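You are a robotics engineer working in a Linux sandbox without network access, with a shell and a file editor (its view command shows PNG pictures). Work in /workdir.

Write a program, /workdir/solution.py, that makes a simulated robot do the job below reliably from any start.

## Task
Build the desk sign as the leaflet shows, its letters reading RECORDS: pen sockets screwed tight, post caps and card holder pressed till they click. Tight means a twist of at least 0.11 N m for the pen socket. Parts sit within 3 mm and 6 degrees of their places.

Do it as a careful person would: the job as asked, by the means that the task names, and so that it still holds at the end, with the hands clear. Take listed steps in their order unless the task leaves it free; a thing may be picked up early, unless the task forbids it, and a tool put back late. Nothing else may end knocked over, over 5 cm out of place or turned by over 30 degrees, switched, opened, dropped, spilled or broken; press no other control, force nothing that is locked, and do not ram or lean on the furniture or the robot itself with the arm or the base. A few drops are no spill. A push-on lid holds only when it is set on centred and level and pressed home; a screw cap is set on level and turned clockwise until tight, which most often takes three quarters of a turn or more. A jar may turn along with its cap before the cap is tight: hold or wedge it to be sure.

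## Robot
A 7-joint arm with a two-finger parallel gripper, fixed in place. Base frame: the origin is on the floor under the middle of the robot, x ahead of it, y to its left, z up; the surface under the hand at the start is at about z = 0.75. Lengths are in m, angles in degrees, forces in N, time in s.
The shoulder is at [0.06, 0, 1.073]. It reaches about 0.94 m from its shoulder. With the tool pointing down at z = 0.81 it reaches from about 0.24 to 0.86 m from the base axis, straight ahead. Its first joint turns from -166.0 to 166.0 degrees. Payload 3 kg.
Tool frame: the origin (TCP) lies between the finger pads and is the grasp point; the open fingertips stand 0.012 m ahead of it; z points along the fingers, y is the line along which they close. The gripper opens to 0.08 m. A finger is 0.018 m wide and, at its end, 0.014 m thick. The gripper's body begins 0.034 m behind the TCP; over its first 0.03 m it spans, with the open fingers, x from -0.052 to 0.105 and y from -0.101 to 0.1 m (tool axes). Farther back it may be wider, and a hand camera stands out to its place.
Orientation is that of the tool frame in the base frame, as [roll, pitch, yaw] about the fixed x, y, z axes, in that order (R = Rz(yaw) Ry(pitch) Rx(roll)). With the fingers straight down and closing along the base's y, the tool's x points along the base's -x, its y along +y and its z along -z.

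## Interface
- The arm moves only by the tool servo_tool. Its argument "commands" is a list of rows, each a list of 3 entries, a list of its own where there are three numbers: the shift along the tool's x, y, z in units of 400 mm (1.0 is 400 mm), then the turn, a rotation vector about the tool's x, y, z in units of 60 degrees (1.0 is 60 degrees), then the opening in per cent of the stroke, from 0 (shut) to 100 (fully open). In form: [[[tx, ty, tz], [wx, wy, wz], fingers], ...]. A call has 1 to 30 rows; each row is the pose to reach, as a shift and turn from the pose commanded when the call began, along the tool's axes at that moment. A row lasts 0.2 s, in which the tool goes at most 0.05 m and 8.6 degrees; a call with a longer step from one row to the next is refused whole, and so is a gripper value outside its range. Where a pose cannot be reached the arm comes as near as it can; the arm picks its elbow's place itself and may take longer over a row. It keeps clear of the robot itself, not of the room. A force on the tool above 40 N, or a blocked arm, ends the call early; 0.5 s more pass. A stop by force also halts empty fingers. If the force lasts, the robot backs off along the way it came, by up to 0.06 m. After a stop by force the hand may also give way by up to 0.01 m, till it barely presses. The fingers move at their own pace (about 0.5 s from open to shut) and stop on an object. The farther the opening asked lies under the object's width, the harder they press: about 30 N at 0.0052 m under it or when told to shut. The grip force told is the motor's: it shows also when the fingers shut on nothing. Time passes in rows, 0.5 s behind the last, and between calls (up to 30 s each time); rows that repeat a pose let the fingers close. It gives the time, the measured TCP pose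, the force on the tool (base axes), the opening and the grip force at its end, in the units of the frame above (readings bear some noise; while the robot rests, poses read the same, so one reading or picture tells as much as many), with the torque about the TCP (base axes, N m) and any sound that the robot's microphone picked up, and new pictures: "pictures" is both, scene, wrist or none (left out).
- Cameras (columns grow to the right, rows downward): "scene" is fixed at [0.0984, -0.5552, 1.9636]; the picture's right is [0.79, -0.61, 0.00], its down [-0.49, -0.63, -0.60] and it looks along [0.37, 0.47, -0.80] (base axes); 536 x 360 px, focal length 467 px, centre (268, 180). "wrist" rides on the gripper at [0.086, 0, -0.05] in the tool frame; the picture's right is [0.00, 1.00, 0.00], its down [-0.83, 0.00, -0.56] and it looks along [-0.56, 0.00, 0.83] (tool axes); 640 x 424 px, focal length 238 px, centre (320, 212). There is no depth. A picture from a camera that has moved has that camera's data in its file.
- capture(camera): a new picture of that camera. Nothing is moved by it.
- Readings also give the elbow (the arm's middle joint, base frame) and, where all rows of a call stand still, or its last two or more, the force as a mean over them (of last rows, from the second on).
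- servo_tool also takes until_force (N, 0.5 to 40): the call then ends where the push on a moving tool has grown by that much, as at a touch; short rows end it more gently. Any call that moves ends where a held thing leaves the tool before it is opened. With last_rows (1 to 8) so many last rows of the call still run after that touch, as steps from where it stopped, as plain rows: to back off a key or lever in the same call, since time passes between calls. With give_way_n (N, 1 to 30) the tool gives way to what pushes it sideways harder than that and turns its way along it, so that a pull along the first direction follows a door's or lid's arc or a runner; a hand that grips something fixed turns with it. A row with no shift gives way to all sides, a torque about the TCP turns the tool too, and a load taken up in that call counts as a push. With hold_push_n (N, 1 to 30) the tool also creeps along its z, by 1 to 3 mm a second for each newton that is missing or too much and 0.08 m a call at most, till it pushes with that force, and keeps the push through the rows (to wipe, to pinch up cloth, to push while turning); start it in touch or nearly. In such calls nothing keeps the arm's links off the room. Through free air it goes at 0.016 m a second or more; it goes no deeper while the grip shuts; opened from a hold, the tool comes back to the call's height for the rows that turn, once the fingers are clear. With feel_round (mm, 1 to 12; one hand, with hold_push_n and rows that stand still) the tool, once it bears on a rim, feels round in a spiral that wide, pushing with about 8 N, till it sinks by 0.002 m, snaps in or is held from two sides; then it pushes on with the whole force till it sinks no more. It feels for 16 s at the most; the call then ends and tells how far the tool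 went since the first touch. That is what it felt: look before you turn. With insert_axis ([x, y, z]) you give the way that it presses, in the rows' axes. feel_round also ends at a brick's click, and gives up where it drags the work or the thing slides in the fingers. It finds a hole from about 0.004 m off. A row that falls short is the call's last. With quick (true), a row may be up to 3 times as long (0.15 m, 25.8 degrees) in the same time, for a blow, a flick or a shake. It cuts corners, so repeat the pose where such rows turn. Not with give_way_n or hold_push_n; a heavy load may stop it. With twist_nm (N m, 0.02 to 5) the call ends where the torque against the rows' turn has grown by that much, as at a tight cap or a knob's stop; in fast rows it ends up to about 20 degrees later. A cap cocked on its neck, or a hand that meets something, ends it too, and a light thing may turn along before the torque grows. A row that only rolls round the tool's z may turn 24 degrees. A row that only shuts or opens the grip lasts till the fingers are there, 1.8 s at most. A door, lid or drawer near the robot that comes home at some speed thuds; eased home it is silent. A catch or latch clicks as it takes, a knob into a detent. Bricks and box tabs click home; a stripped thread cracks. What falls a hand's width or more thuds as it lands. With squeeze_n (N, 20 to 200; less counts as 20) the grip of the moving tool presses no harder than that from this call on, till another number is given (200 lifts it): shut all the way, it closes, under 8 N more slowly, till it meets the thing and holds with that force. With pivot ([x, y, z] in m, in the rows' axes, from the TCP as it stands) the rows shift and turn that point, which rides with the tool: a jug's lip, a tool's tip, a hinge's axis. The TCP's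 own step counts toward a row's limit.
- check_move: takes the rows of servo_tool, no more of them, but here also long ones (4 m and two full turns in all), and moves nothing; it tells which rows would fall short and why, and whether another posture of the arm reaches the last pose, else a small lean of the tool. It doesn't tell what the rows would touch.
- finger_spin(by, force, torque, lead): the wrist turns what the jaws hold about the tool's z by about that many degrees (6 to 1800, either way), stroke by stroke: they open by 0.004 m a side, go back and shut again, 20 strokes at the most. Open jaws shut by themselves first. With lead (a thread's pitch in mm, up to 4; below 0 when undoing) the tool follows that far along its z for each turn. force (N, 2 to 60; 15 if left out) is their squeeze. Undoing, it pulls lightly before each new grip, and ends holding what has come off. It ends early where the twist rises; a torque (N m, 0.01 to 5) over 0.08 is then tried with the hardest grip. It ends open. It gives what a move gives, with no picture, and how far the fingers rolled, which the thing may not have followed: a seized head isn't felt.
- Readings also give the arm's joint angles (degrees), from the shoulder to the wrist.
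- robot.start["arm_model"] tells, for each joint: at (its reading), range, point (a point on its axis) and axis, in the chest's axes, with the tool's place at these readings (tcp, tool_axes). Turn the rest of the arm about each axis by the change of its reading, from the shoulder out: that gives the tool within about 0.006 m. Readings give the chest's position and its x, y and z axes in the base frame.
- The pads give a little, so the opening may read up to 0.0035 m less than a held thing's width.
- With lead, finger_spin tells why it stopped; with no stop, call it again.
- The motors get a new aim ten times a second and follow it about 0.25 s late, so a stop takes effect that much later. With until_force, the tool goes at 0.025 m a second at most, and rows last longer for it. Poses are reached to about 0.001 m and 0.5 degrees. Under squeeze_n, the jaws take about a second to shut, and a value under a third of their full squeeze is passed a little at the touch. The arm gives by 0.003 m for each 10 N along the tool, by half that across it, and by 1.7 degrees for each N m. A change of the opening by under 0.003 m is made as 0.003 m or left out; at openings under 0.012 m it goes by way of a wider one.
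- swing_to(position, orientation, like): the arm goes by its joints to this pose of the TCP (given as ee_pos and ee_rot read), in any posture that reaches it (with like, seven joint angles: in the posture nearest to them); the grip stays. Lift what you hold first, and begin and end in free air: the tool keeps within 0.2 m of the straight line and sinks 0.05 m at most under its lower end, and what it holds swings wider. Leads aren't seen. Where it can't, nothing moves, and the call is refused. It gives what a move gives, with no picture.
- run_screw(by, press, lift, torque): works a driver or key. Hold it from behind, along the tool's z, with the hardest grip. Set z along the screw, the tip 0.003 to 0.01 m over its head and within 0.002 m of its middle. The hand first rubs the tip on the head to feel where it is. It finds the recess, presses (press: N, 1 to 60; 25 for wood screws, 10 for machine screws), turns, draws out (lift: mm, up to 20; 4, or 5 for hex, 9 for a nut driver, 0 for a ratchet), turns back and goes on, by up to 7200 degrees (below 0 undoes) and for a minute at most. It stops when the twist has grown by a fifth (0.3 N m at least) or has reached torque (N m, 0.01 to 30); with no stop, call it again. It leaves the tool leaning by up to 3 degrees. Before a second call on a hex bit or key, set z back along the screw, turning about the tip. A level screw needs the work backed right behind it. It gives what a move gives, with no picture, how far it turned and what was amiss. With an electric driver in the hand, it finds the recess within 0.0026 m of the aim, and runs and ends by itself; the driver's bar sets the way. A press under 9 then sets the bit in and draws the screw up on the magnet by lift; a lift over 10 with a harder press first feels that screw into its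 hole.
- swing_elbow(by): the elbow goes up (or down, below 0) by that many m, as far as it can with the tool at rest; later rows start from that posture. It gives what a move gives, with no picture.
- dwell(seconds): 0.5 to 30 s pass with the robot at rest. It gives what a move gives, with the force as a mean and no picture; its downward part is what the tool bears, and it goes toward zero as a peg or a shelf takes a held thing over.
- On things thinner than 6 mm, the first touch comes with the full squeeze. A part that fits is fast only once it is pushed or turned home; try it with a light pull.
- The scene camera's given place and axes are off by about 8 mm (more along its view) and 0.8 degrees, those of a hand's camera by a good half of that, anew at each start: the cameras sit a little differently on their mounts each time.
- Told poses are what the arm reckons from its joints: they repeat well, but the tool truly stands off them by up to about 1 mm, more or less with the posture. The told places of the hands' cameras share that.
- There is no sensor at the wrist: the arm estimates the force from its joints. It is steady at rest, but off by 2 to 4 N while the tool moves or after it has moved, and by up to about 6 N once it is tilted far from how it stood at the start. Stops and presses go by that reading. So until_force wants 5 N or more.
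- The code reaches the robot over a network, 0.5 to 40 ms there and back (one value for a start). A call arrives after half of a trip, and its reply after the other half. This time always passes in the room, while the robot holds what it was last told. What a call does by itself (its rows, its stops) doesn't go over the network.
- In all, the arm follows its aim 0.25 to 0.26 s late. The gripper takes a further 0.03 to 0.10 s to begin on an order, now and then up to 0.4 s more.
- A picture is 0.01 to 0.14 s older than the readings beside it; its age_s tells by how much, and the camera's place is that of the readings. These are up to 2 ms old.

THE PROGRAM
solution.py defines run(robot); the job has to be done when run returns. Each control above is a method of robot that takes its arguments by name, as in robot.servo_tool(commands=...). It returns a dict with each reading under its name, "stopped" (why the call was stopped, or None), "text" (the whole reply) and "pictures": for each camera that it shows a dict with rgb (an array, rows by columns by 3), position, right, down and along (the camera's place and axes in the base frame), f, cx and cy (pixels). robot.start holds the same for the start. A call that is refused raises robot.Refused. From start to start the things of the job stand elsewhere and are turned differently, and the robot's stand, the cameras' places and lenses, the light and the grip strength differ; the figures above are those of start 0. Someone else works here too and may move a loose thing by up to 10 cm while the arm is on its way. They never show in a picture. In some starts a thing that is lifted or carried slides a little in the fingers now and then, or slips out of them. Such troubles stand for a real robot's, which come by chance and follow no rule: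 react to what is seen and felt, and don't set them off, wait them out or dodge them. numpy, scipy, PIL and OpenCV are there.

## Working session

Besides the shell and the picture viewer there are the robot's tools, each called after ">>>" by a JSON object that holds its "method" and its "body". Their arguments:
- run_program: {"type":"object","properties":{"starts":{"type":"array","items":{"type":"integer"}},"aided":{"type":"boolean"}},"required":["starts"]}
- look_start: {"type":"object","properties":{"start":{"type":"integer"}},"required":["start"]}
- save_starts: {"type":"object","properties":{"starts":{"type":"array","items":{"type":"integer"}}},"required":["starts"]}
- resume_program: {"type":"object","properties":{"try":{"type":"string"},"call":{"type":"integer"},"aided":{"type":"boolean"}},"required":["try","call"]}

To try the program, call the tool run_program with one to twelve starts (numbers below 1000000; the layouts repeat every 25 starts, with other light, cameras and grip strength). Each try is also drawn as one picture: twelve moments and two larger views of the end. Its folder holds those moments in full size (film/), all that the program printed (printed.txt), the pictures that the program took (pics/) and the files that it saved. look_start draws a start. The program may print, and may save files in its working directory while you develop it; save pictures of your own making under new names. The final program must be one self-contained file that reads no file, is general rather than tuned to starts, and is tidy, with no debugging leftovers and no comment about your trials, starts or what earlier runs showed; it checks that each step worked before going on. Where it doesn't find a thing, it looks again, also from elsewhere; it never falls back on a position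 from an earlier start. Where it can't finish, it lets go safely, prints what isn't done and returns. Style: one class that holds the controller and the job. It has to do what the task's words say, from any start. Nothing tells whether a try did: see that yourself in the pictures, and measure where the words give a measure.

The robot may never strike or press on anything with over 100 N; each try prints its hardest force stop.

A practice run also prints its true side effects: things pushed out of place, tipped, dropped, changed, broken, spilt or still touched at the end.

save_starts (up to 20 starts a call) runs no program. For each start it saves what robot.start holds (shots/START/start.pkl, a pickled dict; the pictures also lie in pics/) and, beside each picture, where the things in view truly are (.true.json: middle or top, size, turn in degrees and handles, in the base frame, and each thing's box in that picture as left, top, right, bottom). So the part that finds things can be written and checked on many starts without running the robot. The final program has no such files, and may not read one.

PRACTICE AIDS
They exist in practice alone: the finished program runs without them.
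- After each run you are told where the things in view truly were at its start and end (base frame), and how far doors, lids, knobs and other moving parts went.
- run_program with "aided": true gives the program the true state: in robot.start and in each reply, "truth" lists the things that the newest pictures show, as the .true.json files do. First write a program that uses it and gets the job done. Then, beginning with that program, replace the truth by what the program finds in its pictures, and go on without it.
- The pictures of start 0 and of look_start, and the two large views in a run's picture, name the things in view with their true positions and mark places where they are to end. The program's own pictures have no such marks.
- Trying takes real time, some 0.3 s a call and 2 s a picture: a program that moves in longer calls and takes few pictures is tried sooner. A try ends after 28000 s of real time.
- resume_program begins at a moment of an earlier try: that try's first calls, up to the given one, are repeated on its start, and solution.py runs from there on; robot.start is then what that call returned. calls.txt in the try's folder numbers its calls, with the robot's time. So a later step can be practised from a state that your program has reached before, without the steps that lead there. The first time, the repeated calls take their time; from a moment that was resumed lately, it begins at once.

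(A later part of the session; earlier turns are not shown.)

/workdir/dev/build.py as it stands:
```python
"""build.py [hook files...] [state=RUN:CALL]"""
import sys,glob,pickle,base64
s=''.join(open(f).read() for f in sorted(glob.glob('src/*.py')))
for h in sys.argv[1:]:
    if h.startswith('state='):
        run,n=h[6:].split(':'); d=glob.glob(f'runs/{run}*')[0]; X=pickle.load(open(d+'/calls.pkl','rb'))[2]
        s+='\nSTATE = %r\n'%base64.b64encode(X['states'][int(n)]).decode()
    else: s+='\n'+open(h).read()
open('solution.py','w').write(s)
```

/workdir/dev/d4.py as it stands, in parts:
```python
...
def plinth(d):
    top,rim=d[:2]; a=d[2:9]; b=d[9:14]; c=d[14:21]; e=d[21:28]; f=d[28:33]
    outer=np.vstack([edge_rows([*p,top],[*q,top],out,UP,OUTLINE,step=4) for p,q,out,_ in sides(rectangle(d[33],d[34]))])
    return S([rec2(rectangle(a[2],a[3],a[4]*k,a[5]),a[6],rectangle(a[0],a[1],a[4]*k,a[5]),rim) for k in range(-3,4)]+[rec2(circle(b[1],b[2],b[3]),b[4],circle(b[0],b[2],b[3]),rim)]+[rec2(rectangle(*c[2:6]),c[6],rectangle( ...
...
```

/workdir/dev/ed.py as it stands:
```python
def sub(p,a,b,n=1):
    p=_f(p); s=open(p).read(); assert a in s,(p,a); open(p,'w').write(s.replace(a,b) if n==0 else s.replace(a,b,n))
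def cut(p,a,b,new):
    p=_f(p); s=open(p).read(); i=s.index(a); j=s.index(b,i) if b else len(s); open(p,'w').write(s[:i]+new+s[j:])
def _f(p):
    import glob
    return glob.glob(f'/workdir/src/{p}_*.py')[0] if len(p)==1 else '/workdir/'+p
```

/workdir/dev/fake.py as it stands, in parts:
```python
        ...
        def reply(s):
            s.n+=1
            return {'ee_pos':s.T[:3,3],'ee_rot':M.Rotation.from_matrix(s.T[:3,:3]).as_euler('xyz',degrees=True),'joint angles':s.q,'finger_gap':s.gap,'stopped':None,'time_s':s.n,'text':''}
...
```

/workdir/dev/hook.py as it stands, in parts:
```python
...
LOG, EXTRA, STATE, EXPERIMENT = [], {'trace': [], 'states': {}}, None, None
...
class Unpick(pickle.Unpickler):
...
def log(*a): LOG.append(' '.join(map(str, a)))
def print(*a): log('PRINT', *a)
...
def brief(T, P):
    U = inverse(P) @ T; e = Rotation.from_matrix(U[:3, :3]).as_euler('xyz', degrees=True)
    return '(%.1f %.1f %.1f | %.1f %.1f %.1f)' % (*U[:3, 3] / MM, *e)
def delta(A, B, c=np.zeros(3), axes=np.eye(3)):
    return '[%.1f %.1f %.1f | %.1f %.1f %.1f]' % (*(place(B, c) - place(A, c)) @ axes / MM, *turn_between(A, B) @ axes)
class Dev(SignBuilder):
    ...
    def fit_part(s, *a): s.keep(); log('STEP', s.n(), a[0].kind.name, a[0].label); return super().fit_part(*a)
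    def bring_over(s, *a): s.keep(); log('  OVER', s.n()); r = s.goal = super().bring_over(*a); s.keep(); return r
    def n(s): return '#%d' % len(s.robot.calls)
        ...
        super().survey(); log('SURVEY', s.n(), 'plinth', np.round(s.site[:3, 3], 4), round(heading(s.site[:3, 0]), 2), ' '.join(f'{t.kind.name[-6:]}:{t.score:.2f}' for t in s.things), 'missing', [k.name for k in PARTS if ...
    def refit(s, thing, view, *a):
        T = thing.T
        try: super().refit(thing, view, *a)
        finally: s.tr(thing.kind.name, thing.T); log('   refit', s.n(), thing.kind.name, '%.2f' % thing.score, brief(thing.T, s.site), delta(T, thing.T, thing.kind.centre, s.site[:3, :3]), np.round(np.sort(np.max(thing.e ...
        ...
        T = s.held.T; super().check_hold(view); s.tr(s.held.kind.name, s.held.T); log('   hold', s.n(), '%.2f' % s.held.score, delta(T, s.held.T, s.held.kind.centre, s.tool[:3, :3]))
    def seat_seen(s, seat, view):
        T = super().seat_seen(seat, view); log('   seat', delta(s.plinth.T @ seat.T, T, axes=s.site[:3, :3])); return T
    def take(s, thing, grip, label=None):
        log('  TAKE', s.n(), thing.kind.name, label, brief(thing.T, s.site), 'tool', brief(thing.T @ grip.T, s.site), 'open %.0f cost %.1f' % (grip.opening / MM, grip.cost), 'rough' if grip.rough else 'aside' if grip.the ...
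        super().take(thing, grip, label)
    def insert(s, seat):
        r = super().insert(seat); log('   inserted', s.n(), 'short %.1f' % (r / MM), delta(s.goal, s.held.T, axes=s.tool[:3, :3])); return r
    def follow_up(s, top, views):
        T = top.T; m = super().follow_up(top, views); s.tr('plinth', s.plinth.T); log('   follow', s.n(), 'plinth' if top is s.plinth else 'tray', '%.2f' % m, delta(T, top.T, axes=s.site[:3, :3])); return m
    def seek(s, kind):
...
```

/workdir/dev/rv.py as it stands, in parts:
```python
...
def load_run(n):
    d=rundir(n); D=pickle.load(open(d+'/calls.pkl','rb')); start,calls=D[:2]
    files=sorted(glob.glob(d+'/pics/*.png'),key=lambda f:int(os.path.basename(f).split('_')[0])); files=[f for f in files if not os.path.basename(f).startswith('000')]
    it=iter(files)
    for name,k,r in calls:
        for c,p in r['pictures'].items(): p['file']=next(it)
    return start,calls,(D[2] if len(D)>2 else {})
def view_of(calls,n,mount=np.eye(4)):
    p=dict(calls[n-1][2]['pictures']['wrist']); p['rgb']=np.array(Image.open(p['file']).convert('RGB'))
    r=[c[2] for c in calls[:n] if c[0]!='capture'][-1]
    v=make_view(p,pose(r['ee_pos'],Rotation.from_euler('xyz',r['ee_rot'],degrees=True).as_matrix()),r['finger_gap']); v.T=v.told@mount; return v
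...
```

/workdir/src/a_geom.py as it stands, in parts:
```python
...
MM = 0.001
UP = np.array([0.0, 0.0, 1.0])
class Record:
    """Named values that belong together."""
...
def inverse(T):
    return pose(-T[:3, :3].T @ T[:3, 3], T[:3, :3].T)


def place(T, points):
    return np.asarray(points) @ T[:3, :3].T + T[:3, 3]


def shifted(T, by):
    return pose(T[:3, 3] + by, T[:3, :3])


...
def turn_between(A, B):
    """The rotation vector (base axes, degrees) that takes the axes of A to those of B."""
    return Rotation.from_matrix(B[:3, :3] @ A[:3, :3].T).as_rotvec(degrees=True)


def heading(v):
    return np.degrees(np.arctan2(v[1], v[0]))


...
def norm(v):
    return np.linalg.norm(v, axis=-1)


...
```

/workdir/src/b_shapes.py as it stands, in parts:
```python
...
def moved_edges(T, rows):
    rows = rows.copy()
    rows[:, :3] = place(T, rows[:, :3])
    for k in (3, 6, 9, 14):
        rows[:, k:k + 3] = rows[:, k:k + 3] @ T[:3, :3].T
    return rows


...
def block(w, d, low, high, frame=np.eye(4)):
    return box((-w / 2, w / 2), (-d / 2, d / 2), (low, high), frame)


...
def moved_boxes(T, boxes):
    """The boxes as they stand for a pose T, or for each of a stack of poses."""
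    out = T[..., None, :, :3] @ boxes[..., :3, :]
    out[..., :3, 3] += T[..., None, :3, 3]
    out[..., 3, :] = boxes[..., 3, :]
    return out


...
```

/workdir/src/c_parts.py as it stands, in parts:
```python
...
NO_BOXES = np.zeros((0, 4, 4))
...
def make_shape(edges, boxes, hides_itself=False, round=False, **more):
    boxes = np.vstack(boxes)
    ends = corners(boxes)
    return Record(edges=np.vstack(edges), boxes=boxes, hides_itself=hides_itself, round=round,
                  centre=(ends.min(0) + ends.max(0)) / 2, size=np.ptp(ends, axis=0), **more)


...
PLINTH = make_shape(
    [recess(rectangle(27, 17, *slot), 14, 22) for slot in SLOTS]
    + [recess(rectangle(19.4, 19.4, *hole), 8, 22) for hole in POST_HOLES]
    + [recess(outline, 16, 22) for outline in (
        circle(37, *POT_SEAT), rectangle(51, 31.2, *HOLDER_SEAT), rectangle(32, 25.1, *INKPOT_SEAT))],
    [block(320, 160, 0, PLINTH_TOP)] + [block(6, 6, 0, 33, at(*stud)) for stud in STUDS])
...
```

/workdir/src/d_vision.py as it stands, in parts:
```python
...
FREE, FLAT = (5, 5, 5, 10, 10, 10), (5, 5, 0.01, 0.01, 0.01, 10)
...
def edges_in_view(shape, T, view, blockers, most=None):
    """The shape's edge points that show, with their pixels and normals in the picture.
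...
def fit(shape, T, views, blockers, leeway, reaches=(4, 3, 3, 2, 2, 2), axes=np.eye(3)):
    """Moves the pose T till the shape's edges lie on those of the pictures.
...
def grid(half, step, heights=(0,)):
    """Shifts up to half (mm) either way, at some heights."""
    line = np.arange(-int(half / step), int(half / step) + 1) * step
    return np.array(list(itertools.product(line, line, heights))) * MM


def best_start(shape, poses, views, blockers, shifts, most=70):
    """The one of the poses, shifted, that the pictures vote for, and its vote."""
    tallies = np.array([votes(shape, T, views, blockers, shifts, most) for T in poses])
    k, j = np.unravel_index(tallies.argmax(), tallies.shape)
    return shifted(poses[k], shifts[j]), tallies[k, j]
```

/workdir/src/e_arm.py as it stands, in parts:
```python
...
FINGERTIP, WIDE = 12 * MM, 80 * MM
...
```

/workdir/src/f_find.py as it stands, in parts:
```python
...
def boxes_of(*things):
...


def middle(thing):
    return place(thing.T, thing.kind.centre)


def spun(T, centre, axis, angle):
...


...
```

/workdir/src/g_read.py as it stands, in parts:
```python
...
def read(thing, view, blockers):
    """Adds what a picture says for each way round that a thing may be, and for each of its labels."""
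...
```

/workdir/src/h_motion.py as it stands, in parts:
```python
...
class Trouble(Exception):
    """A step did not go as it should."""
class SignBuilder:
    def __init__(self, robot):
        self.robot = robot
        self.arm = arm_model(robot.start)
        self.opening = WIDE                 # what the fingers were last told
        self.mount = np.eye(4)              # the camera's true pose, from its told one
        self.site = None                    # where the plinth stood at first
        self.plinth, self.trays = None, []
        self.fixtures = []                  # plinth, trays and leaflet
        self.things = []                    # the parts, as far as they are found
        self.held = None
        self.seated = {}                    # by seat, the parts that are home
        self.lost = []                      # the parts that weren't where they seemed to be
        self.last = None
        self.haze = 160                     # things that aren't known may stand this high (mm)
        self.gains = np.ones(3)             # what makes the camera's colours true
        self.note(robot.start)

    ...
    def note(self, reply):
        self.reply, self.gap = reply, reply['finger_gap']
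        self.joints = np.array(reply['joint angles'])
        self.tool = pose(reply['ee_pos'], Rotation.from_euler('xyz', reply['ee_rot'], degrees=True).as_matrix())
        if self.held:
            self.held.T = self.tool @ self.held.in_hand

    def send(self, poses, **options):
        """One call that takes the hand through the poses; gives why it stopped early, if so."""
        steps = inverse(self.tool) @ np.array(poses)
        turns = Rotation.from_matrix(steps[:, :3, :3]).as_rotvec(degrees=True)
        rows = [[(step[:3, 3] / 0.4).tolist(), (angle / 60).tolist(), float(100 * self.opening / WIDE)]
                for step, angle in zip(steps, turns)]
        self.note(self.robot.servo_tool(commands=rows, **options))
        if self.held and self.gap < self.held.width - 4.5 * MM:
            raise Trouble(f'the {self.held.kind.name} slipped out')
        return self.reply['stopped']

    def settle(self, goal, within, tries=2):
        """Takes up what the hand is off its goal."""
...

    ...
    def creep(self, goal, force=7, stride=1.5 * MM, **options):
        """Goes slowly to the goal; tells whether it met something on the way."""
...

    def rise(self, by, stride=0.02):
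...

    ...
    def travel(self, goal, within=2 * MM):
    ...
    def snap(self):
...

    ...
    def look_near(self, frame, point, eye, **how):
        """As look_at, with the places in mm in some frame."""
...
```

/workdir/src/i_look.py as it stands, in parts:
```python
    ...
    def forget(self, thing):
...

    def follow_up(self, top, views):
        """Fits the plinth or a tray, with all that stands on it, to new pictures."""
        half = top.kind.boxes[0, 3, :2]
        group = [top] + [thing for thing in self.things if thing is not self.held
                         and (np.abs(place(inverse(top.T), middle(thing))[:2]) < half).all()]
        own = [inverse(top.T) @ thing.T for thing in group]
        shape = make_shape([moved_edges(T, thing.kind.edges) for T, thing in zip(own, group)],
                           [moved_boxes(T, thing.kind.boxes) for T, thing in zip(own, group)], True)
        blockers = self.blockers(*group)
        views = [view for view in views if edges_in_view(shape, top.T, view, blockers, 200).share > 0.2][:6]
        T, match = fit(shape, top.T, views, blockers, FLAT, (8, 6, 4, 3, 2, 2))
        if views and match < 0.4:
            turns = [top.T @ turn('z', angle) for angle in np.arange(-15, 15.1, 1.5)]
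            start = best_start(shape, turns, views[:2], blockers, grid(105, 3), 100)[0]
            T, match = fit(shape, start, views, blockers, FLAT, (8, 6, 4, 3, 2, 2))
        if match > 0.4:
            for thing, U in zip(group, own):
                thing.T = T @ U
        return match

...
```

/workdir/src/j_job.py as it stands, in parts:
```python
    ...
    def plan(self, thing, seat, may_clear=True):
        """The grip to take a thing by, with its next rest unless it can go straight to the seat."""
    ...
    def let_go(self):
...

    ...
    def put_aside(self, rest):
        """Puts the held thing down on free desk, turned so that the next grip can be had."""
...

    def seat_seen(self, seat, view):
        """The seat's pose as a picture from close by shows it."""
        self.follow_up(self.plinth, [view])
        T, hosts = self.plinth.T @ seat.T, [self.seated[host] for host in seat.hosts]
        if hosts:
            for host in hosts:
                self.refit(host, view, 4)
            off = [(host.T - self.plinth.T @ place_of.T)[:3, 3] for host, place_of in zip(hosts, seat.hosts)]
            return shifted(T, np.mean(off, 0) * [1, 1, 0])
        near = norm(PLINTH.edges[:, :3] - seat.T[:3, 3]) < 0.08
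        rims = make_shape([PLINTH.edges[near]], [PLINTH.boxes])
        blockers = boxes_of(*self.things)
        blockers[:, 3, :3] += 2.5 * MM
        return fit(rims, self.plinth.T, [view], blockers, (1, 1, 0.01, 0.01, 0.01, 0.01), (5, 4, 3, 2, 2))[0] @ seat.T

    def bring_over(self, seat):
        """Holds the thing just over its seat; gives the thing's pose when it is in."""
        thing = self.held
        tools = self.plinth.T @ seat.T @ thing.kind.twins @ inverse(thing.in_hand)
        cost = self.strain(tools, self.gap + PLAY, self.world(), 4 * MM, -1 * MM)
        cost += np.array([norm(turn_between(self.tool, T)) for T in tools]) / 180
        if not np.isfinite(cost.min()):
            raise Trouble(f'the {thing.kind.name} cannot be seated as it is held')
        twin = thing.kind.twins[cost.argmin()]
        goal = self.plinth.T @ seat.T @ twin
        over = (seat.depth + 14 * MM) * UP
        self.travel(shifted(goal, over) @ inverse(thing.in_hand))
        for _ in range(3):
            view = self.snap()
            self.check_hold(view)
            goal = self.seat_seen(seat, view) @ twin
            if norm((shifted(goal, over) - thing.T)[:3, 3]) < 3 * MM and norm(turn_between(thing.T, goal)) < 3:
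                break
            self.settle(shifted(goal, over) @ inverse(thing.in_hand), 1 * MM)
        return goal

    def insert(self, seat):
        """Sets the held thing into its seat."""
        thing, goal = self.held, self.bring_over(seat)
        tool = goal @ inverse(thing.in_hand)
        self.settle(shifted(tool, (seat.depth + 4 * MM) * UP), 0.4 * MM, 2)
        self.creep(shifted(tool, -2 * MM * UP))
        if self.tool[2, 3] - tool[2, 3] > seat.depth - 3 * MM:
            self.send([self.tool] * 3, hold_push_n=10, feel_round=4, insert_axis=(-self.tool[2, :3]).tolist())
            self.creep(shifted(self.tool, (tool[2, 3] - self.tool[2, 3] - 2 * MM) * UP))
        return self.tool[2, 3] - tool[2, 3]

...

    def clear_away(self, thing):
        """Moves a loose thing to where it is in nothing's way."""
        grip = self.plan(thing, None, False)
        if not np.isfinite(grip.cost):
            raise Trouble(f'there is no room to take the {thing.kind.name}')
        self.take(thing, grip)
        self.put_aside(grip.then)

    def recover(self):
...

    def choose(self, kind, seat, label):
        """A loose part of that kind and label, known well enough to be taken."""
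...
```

```bash
cd /workdir; cat runs/014_start14/log.txt | cut -c1-190 | tail -75; python dev/rv.py 014 half=70 189 197 size=500
```

```text
     #172 servo_ hold_push=10 feel_roun=4 z 59.3 F [-2.9, -0.2, 0.1] gap 22.9 row 3: it sank and bears again, or is held from two sides {'the tool went since the first touch': [-0.0002, 0.00
     #173 servo_ until_for=7 z 59.3 F [-2.7, 0.2, 0.3] gap 22.9 row 3: touch 
   inserted #173 short 4.3 [2.5 -0.7 -4.4 | -0.4 -0.2 0.2]
     #174 finger by=1080 force=15 torque=0.16 lead=1.25 z 57.5 F [0.1, 0.2, -0.3] gap 35.9  {'fingers rolled': 940.0, 'strokes': 6}
     #175 finger by=1080 force=15 torque=0.16 lead=1.25 z 56.5 F [-1.1, -0.6, -1.8] gap 35.9 the twist at the wrist rose to the torque asked for {'fingers rolled': 466.0, 'strokes': 5}
   follow #178 plinth 0.56 [-0.7 3.0 0.0 | 0.0 -0.0 -2.7]
   refit #178 pen socket 0.70 (128.8 -9.5 24.0 | 0.0 -0.0 -2.7) [-0.0 -0.3 0.0 | 0.0 -0.0 0.0] [ 0.9 -4.8]
STEP #178 post  
  TAKE #178 post   (-419.8 64.3 8.0 | 0.0 0.0 -0.7) tool (-419.8 64.3 69.0 | -180.0 0.0 -0.7) open 24 cost 0.1 home cpu 35
   refit #181 post 0.65 (-418.7 64.6 8.0 | 0.0 0.0 3.2) [1.1 0.3 -0.0 | 0.0 0.0 4.0] [2.1 0. ]
     #183 servo_ until_for=9 z 69.3 F [-1.3, 1.3, -1.0] gap 31.8  
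   refit #184 post 0.65 (-418.7 64.6 8.0 | 0.0 0.0 3.2) [0.0 0.0 0.0 | 0.0 0.0 0.0] [2.1 0. ]
  OVER #186
   hold #189 0.80 [-0.1 -1.0 0.7 | 0.1 0.0 -0.1]
   follow #189 plinth 0.00 [0.0 0.0 0.0 | 0.0 0.0 0.0]
   seat [0.4 -0.3 -0.0 | 0.0 -0.0 0.0]
     #192 servo_ until_for=7 z 85.6 F [-1.6, 1.2, 1.5] gap 18.1 row 7: touch 
     #193 servo_ hold_push=10 feel_roun=4 z 85.6 F [0.6, 1.2, 6.9] gap 18.1  {'the tool went since the first touch': [0.0, -0.0002, 0.0]}
     #194 servo_ until_for=7 z 85.8 F [-0.3, 0.9, -0.7] gap 18.1 row 4: touch 
   inserted #194 short 15.7 [1.0 -0.9 -15.7 | 0.3 -0.1 0.4]
   follow #197 plinth 0.00 [0.0 0.0 0.0 | 0.0 0.0 0.0]
   refit #197 post 0.73 (-85.7 66.2 23.7 | 0.3 0.1 -3.5) [0.2 0.5 -0.0 | -0.0 -0.0 -0.3] [5. 0.]
STEP #197 post  
  TAKE #197 post   (-363.9 66.1 8.0 | 0.0 0.0 -1.3) tool (-363.9 66.1 69.0 | -180.0 0.0 -1.3) open 24 cost 0.1 home cpu 36
   refit #200 post 0.81 (-363.7 64.8 8.0 | 0.0 0.0 0.2) [0.2 -1.3 0.0 | 0.0 0.0 1.5] [ 2.3 -0. ]
     #202 servo_ until_for=9 z 68.7 F [-1.4, 0.6, -1.1] gap 31.8  
   refit #203 post 0.87 (-364.7 64.5 8.0 | 0.0 0.0 0.0) [-0.9 -0.3 0.0 | 0.0 0.0 -0.2] [ 4.2 -0. ]
  OVER #206
   hold #210 0.82 [0.6 1.5 1.0 | -0.0 0.2 -0.0]
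   follow #210 plinth 0.63 [-0.3 1.7 0.0 | -0.0 -0.0 -0.0]
   seat [-0.8 -2.2 -0.0 | -0.0 0.0 -0.0]
     #213 servo_ until_for=7 z 69.3 F [-0.9, 0.3, -1.4] gap 18.1  
   inserted #213 short -0.9 [0.1 -0.1 0.9 | -0.1 -0.1 0.2]
   follow #216 plinth 0.70 [0.2 0.1 0.0 | 0.0 -0.0 0.1]
   refit #216 post 0.82 (89.9 56.1 7.1 | -0.1 0.1 176.1) [-0.5 -0.1 0.0 | 0.0 -0.0 -1.0] [ 5.8 -0. ]
STEP #216 name plate  
  TAKE #216 name plate None (-325.2 117.1 8.0 | 0.0 0.0 -0.0) tool (-325.2 117.1 56.0 | -180.0 0.0 -0.0) open 11 cost 0.1 home cpu 36
   refit #220 name plate 0.84 (-325.1 116.5 8.0 | 0.0 0.0 -0.0) [0.1 -0.6 0.0 | 0.0 0.0 -0.0] [0. 0.]
     #222 servo_ until_for=9 z 56.0 F [0.1, 1.3, -0.7] gap 18.9  
   refit #223 name plate 0.91 (-324.2 116.5 8.0 | 0.0 0.0 -0.1) [0.9 -0.1 -0.0 | 0.0 0.0 -0.0] [0. 0.]
  OVER #225
     #226 servo_  z 173.4 F [-1.2, 1.6, -1.8] gap 0.0 row 9: the held thing left the tool {'heard': 'thud'}
PRINT the name plate slipped out
   follow #236 plinth 0.00 [0.0 0.0 0.0 | 0.0 0.0 0.0]
   follow #236 tray 0.59 [1.8 -0.8 -0.0 | 0.0 0.0 0.1]
   follow #236 tray 0.00 [0.0 0.0 0.0 | 0.0 0.0 0.0]
   follow #267 plinth 0.62 [-1.0 -1.1 -0.0 | 0.0 -0.0 -0.0]
   follow #267 tray 0.55 [-0.9 0.8 -0.0 | 0.0 -0.0 -0.1]
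   follow #267 tray 0.53 [0.7 -0.3 -0.0 | 0.0 -0.0 0.1]
  SEEK #267 name plate 1 -> 0
PRINT there is no room to take the name plate
PRINT there is no room to take the name plate
PRINT there is no room to take the name plate
PRINT there is no room to take the name plate
PRINT there is no room to take the name plate
PRINT there is no room to take the name plate
PRINT there is no room to take the name plate
Traceback (most recent call last):
  File "solution.py", line 1838, in run
    else: (EXPERIMENT or Dev.run)(Dev(spy))
          ~~~~~~~~~~~~~~~~~~~~~~~^^^^^^^^^^
  File "solution.py", line 1758, in run
    self.build()
    ~~~~~~~~~~^^
  File "solution.py", line 1753, in build
    self.fit_part(seat)
    ~~~~~~~~~~~~~^^^^^^
  File "solution.py", line 1806, in fit_part
    def fit_part(s, *a): s.keep(); log('STEP', s.n(), a[0].kind.name, a[0].label); return super().fit_part(*a)
                                                                                          ~~~~~~~~~~~~~~~~^^^^
  File "solution.py", line 1702, in fit_part
    raise Trouble(f'the {kind.name} is not in its place')
<run_path>.Trouble: the name plate is not in its place

calls 281 cpu 48
```

View /workdir/v/a.png

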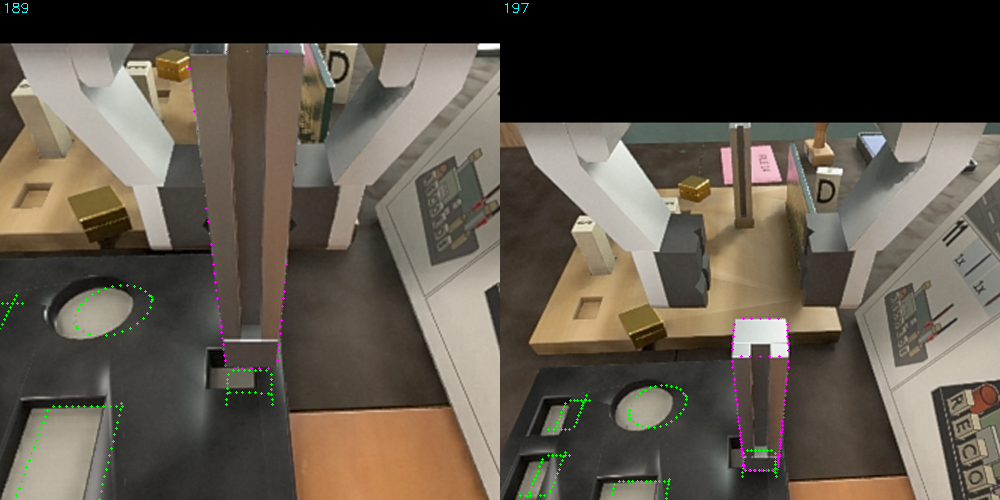

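```bash
cd /workdir && ls runs/014_start14 runs/014_start14/film | head -40; grep -n "follow\|SURVEY" runs/014_start14/log.txt | cut -c1-150; python dev/rv.py 014 full=1 178 210 216 267
```

```text
runs/014_start14:
calls.pkl
calls.txt
film
film.png
log.txt
pics
printed.txt
solution.py

runs/014_start14/film:
00_0s.png
01_22s.png
02_45s.png
03_64s.png
04_84s.png
05_126s.png
06_165s.png
07_198s.png
08_321s.png
09_381s.png
10_572s.png
11_666s.png
1:SURVEY #55 plinth [0.6368 0.0097 0.75  ] -89.69 ed pen:0.75 letter:0.65 letter:0.64 d pack:0.63 letter:0.63 letter:0.62 letter:0.61 post:0.59 post:0
24:   follow #108 plinth 0.00 [0.0 0.0 0.0 | 0.0 0.0 0.0]
30:   follow #116 plinth 0.00 [0.0 0.0 0.0 | 0.0 0.0 0.0]
54:   follow #168 plinth 0.00 [0.0 0.0 0.0 | 0.0 0.0 0.0]
62:   follow #178 plinth 0.56 [-0.7 3.0 0.0 | 0.0 -0.0 -2.7]
71:   follow #189 plinth 0.00 [0.0 0.0 0.0 | 0.0 0.0 0.0]
77:   follow #197 plinth 0.00 [0.0 0.0 0.0 | 0.0 0.0 0.0]
86:   follow #210 plinth 0.63 [-0.3 1.7 0.0 | -0.0 -0.0 -0.0]
90:   follow #216 plinth 0.70 [0.2 0.1 0.0 | 0.0 -0.0 0.1]
100:   follow #236 plinth 0.00 [0.0 0.0 0.0 | 0.0 0.0 0.0]
101:   follow #236 tray 0.59 [1.8 -0.8 -0.0 | 0.0 0.0 0.1]
102:   follow #236 tray 0.00 [0.0 0.0 0.0 | 0.0 0.0 0.0]
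103:   follow #267 plinth 0.62 [-1.0 -1.1 -0.0 | 0.0 -0.0 -0.0]
104:   follow #267 tray 0.55 [-0.9 0.8 -0.0 | 0.0 -0.0 -0.1]
105:   follow #267 tray 0.53 [0.7 -0.3 -0.0 | 0.0 -0.0 0.1]
```

View /workdir/v/a.png

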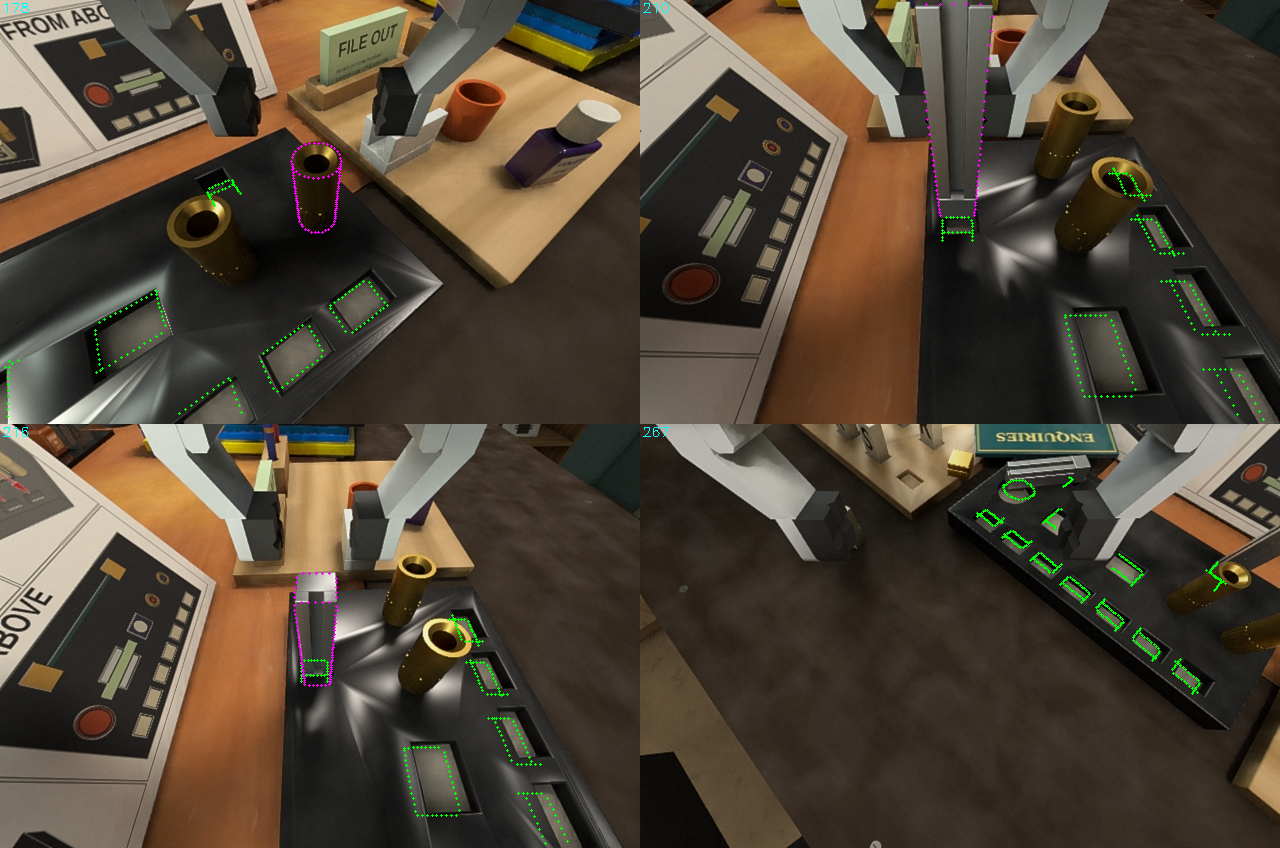

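```bash
cd /workdir && cat > /tmp/e.py <<'EOF'
exec(open('dev/ed.py').read())
cut('i','    def follow_up(self, top, views):','    def refit(', '''    def follow_up(self, top, views, far=True):
        """Fits the plinth or a tray to new pictures, and moves all that stands on it along."""
        load = [thing for thing in self.things if thing is not self.held
                and (np.abs(place(inverse(top.T), middle(thing))[:2]) < top.kind.boxes[0, 3, :2]).all()]
        fixed = {thing: seat.T for seat, thing in self.seated.items()} if top is self.plinth else {
            thing: inverse(top.T) @ thing.T for thing in load}
        fixed[top] = np.eye(4)
        shape = make_shape([moved_edges(T, thing.kind.edges) for thing, T in fixed.items()],
                           [moved_boxes(T, thing.kind.boxes) for thing, T in fixed.items()], True)
        blockers = self.blockers(*fixed)
        shown = sorted(((edges_in_view(shape, top.T, view, blockers).X, view) for view in views), key=lambda pair: -len(pair[0]))
        views = [view for points, view in shown[:6] if len(points) > (150 if far else 40)]
        if not views:
            return 0.0
        T, match = fit(shape, top.T, views, blockers, FLAT, (5, 4, 3, 2, 2))
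        for enough, shifts, angles in ((0.8, grid(9, 1), np.arange(-3, 4)), (0.4 * far, grid(105, 3), np.arange(-15, 16, 1.5))):
            if match < enough:
                turns = [spun(top.T, shown[0][0].mean(0), UP, angle) for angle in angles]
                start = best_start(shape, turns, views[:2], blockers, shifts, 150)[0]
                other, better = fit(shape, start, views, blockers, FLAT, (5, 4, 3, 2, 2))
                if better > 1.1 * match:
                    T, match = other, better
        if match > 0.35:
            change = T @ inverse(top.T)
            for thing in [top, *load]:
                thing.T = change @ thing.T
        return match

    def check_plinth(self):
        """Looks at the whole plinth, which may have moved."""
        front = heading(self.plinth.T[:3, 1])
        views = [self.look_near(self.plinth.T, (0, -20, 20), (0, -110, 250), yaw=front, tilt=0)]
        if self.follow_up(self.plinth, views) < 0.35:
            raise Trouble('the plinth is not where it was')

''')
sub('h','''        self.opening = WIDE
        self.travel(tools[best[1]], 6 * MM)''','''        if not self.held:
            self.opening = WIDE
        self.travel(tools[best[1]], 6 * MM)''')
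sub('h','''        if self.held and self.gap < self.held.width - 4.5 * MM:
            raise Trouble(f'the {self.held.kind.name} slipped out')
''','''        if self.held and self.gap < max(self.held.width - 4.5 * MM, 1 * MM):
            thing, self.held = self.held, None
            self.forget(thing)
            raise Trouble(f'the {thing.kind.name} slipped out')
''')
sub('h','''        self.joints = np.array(reply['joint angles'])
''','''        self.joints = np.array(reply['joint angles'])
        self.clicked |= 'click' in str(reply.get('heard'))
''')
sub('h','''        self.last = None
''','''        self.last = None
        self.clicked = False
''')
cut('j','    def seat_seen(','    def bring_over(','''    def seat_seen(self, seat, view):
        """The seat's pose as a picture from close by shows it."""
        if self.follow_up(self.plinth, [view], False) < 0.35 and not seat.hosts:
            self.check_plinth()
            return self.plinth.T @ seat.T
        T, hosts = self.plinth.T @ seat.T, [self.seated[host] for host in seat.hosts]
        if hosts:
            for host in hosts:
                self.refit(host, view, 4)
            off = [(host.T - self.plinth.T @ place_of.T)[:3, 3] for host, place_of in zip(hosts, seat.hosts)]
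            return shifted(T, np.mean(off, 0) * [1, 1, 0])
        near = norm(PLINTH.edges[:, :3] - seat.T[:3, 3]) < 0.08
        rims = make_shape([PLINTH.edges[near]], [PLINTH.boxes])
        blockers = boxes_of(*self.things)
        blockers[:, 3, :3] += 2.5 * MM
        return fit(rims, self.plinth.T, [view], blockers, (1, 1, 0.01, 0.01, 0.01, 0.01), (3, 2, 2))[0] @ seat.T

''')
sub('j','''        self.travel(shifted(goal, over) @ inverse(thing.in_hand))
        for _ in range(3):
            view = self.snap()
''','''        for _ in range(3):
            self.travel(shifted(goal, over) @ inverse(thing.in_hand), 1 * MM)
            view = self.snap()
''')
sub('j','''            if norm((shifted(goal, over) - thing.T)[:3, 3]) < 3 * MM and norm(turn_between(thing.T, goal)) < 3:
                break
            self.settle(shifted(goal, over) @ inverse(thing.in_hand), 1 * MM)
        return goal
''','''            if norm((shifted(goal, over) - thing.T)[:3, 3]) < 3 * MM and norm(turn_between(thing.T, goal)) < 3:
                return goal
        raise Trouble(f'the {thing.kind.name} does not come over its seat')
''')
cut('j','    def insert(self, seat):','    def clear_away(','''    def insert(self, seat, proud=0.0):
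        """Sets the held thing into its seat, but for so many mm; gives the hand's pose when it is home."""
        thing = self.held
        for feel in (2.5, 4, 5):
            goal = self.bring_over(seat)
            tool = goal @ inverse(thing.in_hand)
            self.settle(shifted(tool, (seat.depth + 4 * MM) * UP), 0.4 * MM, 2)
            self.creep(shifted(tool, -2 * MM * UP))
            if (self.tool - tool)[2, 3] > (proud + 1.5) * MM:
                self.send([self.tool] * 3, hold_push_n=10, feel_round=feel, insert_axis=(-self.tool[2, :3]).tolist())
                self.creep(shifted(self.tool, ((tool - self.tool)[2, 3] - 2 * MM) * UP))
            if (self.tool - tool)[2, 3] < (proud + 2) * MM:
                return tool
            self.rise((tool - self.tool)[2, 3] + seat.depth + 14 * MM, 8 * MM)
        raise Trouble(f'the {thing.kind.name} does not go in')

    def press(self, seat):
        self.clicked = False
        self.insert(seat, 3)
        self.send([self.tool] * 12, hold_push_n=30)

    def screw(self, seat):
        tool = self.insert(seat, 4.5)
        self.settle(shifted(tool, (self.tool - tool)[2, 3] * UP), 0.7 * MM, 1)
        thing, self.held = self.held, None
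        for _ in range(3):
            self.note(self.robot.finger_spin(by=1080, force=15, torque=0.16, lead=1.25))
            if self.reply['stopped']:
                break
        thing.in_hand, self.held = inverse(self.tool) @ self.plinth.T @ seat.T, thing

    def misfit(self, thing, seat):
        """How far a part is from its seat, as a share of what the leaflet allows."""
        goal = self.plinth.T @ seat.T
        angle = min(norm(turn_between(thing.T, T)) for T in goal @ thing.kind.twins)
        if thing.kind.round:
            angle = np.degrees(np.arccos(min(thing.T[2, 2], 1)))
        return max(norm(middle(thing) - place(goal, thing.kind.centre)) / (3 * MM), angle / 6)

    def fetch(self, seat):
        """Takes a part for the seat; tells whether it is held so that it can go there."""
        kind = seat.kind
        thing = self.choose(kind, seat, seat.label)
        grip = self.plan(thing, seat)
        if not np.isfinite(grip.cost):
            raise Trouble(f'there is no room to take the {kind.name}')
        if grip.in_the_way:
            self.clear_away(grip.in_the_way[0])
            return False
        self.take(thing, grip, seat.label if len(kind.ways) > 1 and (kind.tells or kind.prints) else None)
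        if grip.then:
            self.put_aside(grip.then)
        return not grip.then

    def fit_part(self, seat):
        """Brings one part home, whatever it takes."""
        for _ in range(10):
            try:
                if self.fetch(seat):
                    thing = self.held
                    getattr(self, seat.how)(seat)
                    self.let_go()
                    view = self.snap()
                    self.follow_up(self.plinth, [view], False)
                    self.refit(thing, view)
                    print('misfit', self.misfit(thing, seat))
                    thing.home, self.seated[seat] = True, thing
                    if seat.how == 'screw':
                        self.check_plinth()
                    return
            except Trouble as trouble:
                print(trouble)
                self.recover()
        raise Trouble(f'the {seat.kind.name} is not in its place')

''')
sub('dev/hook.py','''    def insert(s, seat):
        r = super().insert(seat); log('   inserted', s.n(), 'short %.1f' % (r / MM), delta(s.goal, s.held.T, axes=s.tool[:3, :3])); return r
    def follow_up(s, top, views):
        T = top.T; m = super().follow_up(top, views);''','''    def insert(s, seat, *a):
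        r = super().insert(seat, *a); log('   inserted', s.n(), delta(s.goal, s.held.T, axes=s.site[:3, :3])); return r
    def follow_up(s, top, views, *a):
        T = top.T; m = super().follow_up(top, views, *a);''')
EOF
python /tmp/e.py && cat > /tmp/t.py <<'EOF'
import sys; sys.argv=['x']
__name__='x'
exec(open('dev/rv.py').read())
exec(''.join(open(f).read() for f in sorted(glob.glob('src/[h-z]_*.py')))); exec(open('dev/hook.py').read()); del print
start,calls,X=load_run('014')
B=Dev.__new__(Dev); vars(B).update(Unpick(io.BytesIO(X['states'][186])).load()); B.robot=Record(calls=[])
for n in (178,189,197,210,216):
    B2=Dev.__new__(Dev); vars(B2).update(Unpick(io.BytesIO(X['states'][186 if n<200 else 206])).load()); B2.robot=B.robot
    if n==178: B2.plinth.T=B2.site
    v=view_of(calls,n,X['mount']); t=time.time(); B2.follow_up(B2.plinth,[v],False); print(n,LOG[-1],brief(B2.plinth.T,B2.site),round(time.time()-t,2))
EOF
python /tmp/t.py; python dev/build.py dev/hook.py
```

```text
178    follow #0 plinth 0.52 [-0.9 -2.3 0.0 | 0.0 -0.0 -0.4] (-0.9 -2.3 0.0 | 0.0 -0.0 -0.4) 0.07
189    follow #0 plinth 0.00 [0.0 0.0 0.0 | 0.0 0.0 0.0] (-0.7 3.0 0.0 | 0.0 -0.0 -2.7) 0.0
197    follow #0 plinth 0.00 [0.0 0.0 0.0 | 0.0 0.0 0.0] (-0.7 3.0 0.0 | 0.0 -0.0 -2.7) 0.0
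210    follow #0 plinth 0.62 [-0.3 -3.3 0.0 | -0.0 0.0 2.0] (-1.0 -0.3 0.0 | 0.0 0.0 -0.7) 0.05
216    follow #0 plinth 0.63 [-0.1 -3.4 0.0 | -0.0 0.0 2.1] (-0.8 -0.4 0.0 | 0.0 -0.0 -0.6) 0.06
```

```bash
cd /workdir && cat > dev/off.py <<'EOF'
"""exec this for offline work on a run: thaw(run, call) gives the builder's state."""
_n=__name__; __name__='x'
exec(open('dev/rv.py').read())
for _f in ['\n'.join(open(f).read() for f in sorted(glob.glob('src/[h-z]_*.py'))), open('dev/hook.py').read()]: exec(_f)
del print; __name__=_n
def thaw(X,n):
    B=Dev.__new__(Dev); vars(B).update(Unpick(io.BytesIO(X['states'][n])).load()); B.robot=Record(calls=[]); B.clicked=False; return B
EOF
cat > /tmp/t.py <<'EOF'
exec(open('dev/off.py').read())
start,calls,X=load_run('014')
B=thaw(X,186); v=view_of(calls,189,X['mount'])
print(len(edges_in_view(PLINTH,B.plinth.T,v,NO_BOXES).X), len(edges_in_view(PLINTH,B.plinth.T,v,B.blockers(B.plinth)).X))
shape=make_shape([PLINTH.edges],[PLINTH.boxes],True); print(len(edges_in_view(shape,B.plinth.T,v,NO_BOXES).X))
EOF
python /tmp/t.py
```

```text
240 240
0
```

```bash
cd /workdir && cat > /tmp/e.py <<'EOF'
exec(open('dev/ed.py').read())
cut('i','        fixed[top] = np.eye(4)','        shown = sorted','''        edges = np.vstack([top.kind.edges[:0]] + [moved_edges(T, thing.kind.edges) for thing, T in fixed.items()])
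        shape = make_shape([top.kind.edges, edges[edges[:, 2] > 2 * top.kind.boxes[0, 3, 2]]],
                           [block(1, 1, 0, 1), top.kind.boxes[1:], *(moved_boxes(T, thing.kind.boxes) for thing, T in fixed.items())], True)
        blockers = self.blockers(top, *fixed)
''')
EOF
python /tmp/e.py; cat > /tmp/t.py <<'EOF'
exec(open('dev/off.py').read())
start,calls,X=load_run('014')
for n in (178,189,197,210,216):
    B=thaw(X,186 if n<200 else 206)
    v=view_of(calls,n,X['mount']); t=time.time(); B.follow_up(B.plinth,[v],False); print(n,LOG[-1],brief(B.plinth.T,B.site),round(time.time()-t,2))
EOF
python /tmp/t.py; python dev/build.py dev/hook.py
```

```text
178    follow #0 plinth 0.56 [0.4 -4.6 -0.0 | -0.0 -0.0 2.3] (-0.3 -1.6 -0.0 | 0.0 -0.0 -0.4) 0.07
189    follow #0 plinth 0.60 [0.6 -3.1 -0.0 | 0.0 -0.0 2.5] (-0.1 -0.1 -0.0 | 0.0 -0.0 -0.3) 0.06
197    follow #0 plinth 0.68 [0.9 -3.3 -0.0 | 0.0 -0.0 2.3] (0.2 -0.3 -0.0 | 0.0 -0.0 -0.4) 0.06
210    follow #0 plinth 0.58 [0.6 -4.4 -0.0 | 0.0 0.0 2.3] (-0.1 -1.4 -0.0 | 0.0 -0.0 -0.4) 0.07
216    follow #0 plinth 0.63 [0.9 -4.3 -0.0 | 0.0 0.0 2.3] (0.2 -1.3 -0.0 | 0.0 -0.0 -0.5) 0.06
```

>>> {"method": "run_program", "body": {"starts": [1,7]}}

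```text
start 1: the program ran to its end; ended at 890 s after 464 calls; force stops 1, the hardest at 51 N; side effects: none; picture: runs/015_start1/film.png
truly, at the start (base frame, m): sign plinth middle [0.585, 0.01, 0.766], turned -90.0 degrees; letter block middle [0.759, 0.263, 0.763], turned 0.0 degrees; letter block middle [0.58, 0.335, 0.78], turned -90.0 degrees; letter block middle [0.426, 0.234, 0.772], turned 160.0 degrees; letter block middle [0.515, 0.425, 0.78], turned -90.0 degrees; letter block middle [0.58, 0.275, 0.78], turned -90.0 degrees; letter block middle [0.741, 0.355, 0.772], turned -154.0 degrees; letter block middle [0.515, 0.305, 0.78], turned -90.0 degrees; grooved post middle [0.648, 0.43, 0.802], turned -90.0 degrees; grooved post middle [0.648, 0.375, 0.802], turned -90.0 degrees; name plate middle [0.7, 0.335, 0.788], turned -90.0 degrees; red desk pen middle [0.684, -0.413, 0.834], turned -90.0 degrees; blue desk pen middle [0.685, -0.353, 0.834], turned -90.0 degrees; clip pot middle [0.514, -0.189, 0.781], turned -147.0 degrees; card pack middle [0.685, -0.25, 0.794], turned -90.0 degrees; violet inkpot middle [0.563, -0.347, 0.791], turned -48.0 degrees
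truly, at the end (base frame, m): sign plinth middle [0.583, 0.01, 0.766], turned -91.0 degrees; letter block middle [0.759, 0.263, 0.763], turned 0.0 degrees; letter block middle [0.578, 0.335, 0.78], turned -90.0 degrees; letter block middle [0.426, 0.234, 0.772], turned 160.0 degrees; letter block middle [0.514, 0.425, 0.78], turned -90.0 degrees; letter block middle [0.578, 0.275, 0.78], turned -90.0 degrees; letter block middle [0.741, 0.355, 0.772], turned -154.0 degrees; letter block middle [0.513, 0.305, 0.78], turned -90.0 degrees; grooved post middle [0.638, 0.125, 0.785], turned -37.0 degrees; grooved post middle [0.64, -0.081, 0.802], turned 89.0 degrees; name plate middle [0.647, 0.011, 0.804], turned -95.0 degrees; red desk pen middle [0.684, -0.413, 0.834], turned -90.0 degrees; blue desk pen middle [0.685, -0.353, 0.834], turned -90.0 degrees; clip pot middle [0.514, -0.189, 0.781], turned -147.0 degrees; card pack middle [0.685, -0.25, 0.794], turned -90.0 degrees; violet inkpot middle [0.563, -0.347, 0.791], turned -48.0 degrees
PRINT there is no room to take the post cap
PRINT there is no room to take the post cap
PRINT there is no room to take the post cap
PRINT there is no room to take the post cap
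PRINT there is no room to take the post cap
PRINT there is no room to take the post cap
Traceback (most recent call last):
  File "solution.py", line 1883, in run
    else: (EXPERIMENT or Dev.run)(Dev(spy))
          ~~~~~~~~~~~~~~~~~~~~~
calls 464 cpu 56

start 7: the program ran to its end; ended at 593 s after 269 calls; force stops 0; side effects: none; picture: runs/015_start7/film.png
truly, at the start (base frame, m): sign plinth middle [0.585, 0.01, 0.766], turned -90.0 degrees; letter block middle [0.515, 0.365, 0.78], turned -90.0 degrees; letter block middle [0.58, 0.335, 0.78], turned -90.0 degrees; letter block middle [0.444, 0.287, 0.772], turned 11.0 degrees; letter block middle [0.515, 0.425, 0.78], turned -90.0 degrees; letter block middle [0.58, 0.275, 0.78], turned -90.0 degrees; letter block middle [0.58, 0.395, 0.78], turned -90.0 degrees; letter block middle [0.515, 0.305, 0.78], turned -90.0 degrees; grooved post middle [0.648, 0.43, 0.802], turned -90.0 degrees; grooved post middle [0.648, 0.375, 0.802], turned -90.0 degrees; name plate middle [0.7, 0.335, 0.788], turned -90.0 degrees; red desk pen middle [0.684, -0.413, 0.834], turned -90.0 degrees; blue desk pen middle [0.685, -0.353, 0.834], turned -90.0 degrees; clip pot middle [0.587, -0.41, 0.781], turned -51.0 degrees; card pack middle [0.685, -0.25, 0.794], turned -90.0 degrees; violet inkpot middle [0.542, -0.314, 0.791], turned 106.0 degrees
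truly, at the end (base frame, m): sign plinth middle [0.582, 0.008, 0.766], turned -91.0 degrees; letter block middle [0.516, 0.365, 0.78], turned -90.0 degrees; letter block middle [0.581, 0.335, 0.78], turned -90.0 degrees; letter block middle [0.444, 0.287, 0.772], turned 11.0 degrees; letter block middle [0.516, 0.425, 0.78], turned -90.0 degrees; letter block middle [0.581, 0.275, 0.78], turned -90.0 degrees; letter block middle [0.581, 0.395, 0.78], turned -90.0 degrees; letter block middle [0.516, 0.305, 0.78], turned -90.0 degrees; grooved post middle [0.642, 0.097, 0.802], turned -91.0 degrees; grooved post middle [0.639, -0.083, 0.802], turned 88.0 degrees; name plate middle [0.597, 0.032, 0.776], turned -89.0 degrees; red desk pen middle [0.684, -0.413, 0.834], turned -90.0 degrees; blue desk pen middle [0.685, -0.353, 0.834], turned -90.0 degrees; clip pot middle [0.587, -0.41, 0.781], turned -51.0 degrees; card pack middle [0.685, -0.25, 0.794], turned -90.0 degrees; violet inkpot middle [0.542, -0.314, 0.791], turned 106.0 degrees
PRINT there is no room to take the name plate
PRINT there is no room to take the name plate
PRINT there is no room to take the name plate
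PRINT there is no room to take the name plate
PRINT there is no room to take the name plate
PRINT there is no room to take the name plate
Traceback (most recent call last):
  File "solution.py", line 1883, in run
    else: (EXPERIMENT or Dev.run)(Dev(spy))
          ~~~~~~~~~~~~~~~~~~~~~
calls 269 cpu 35
```

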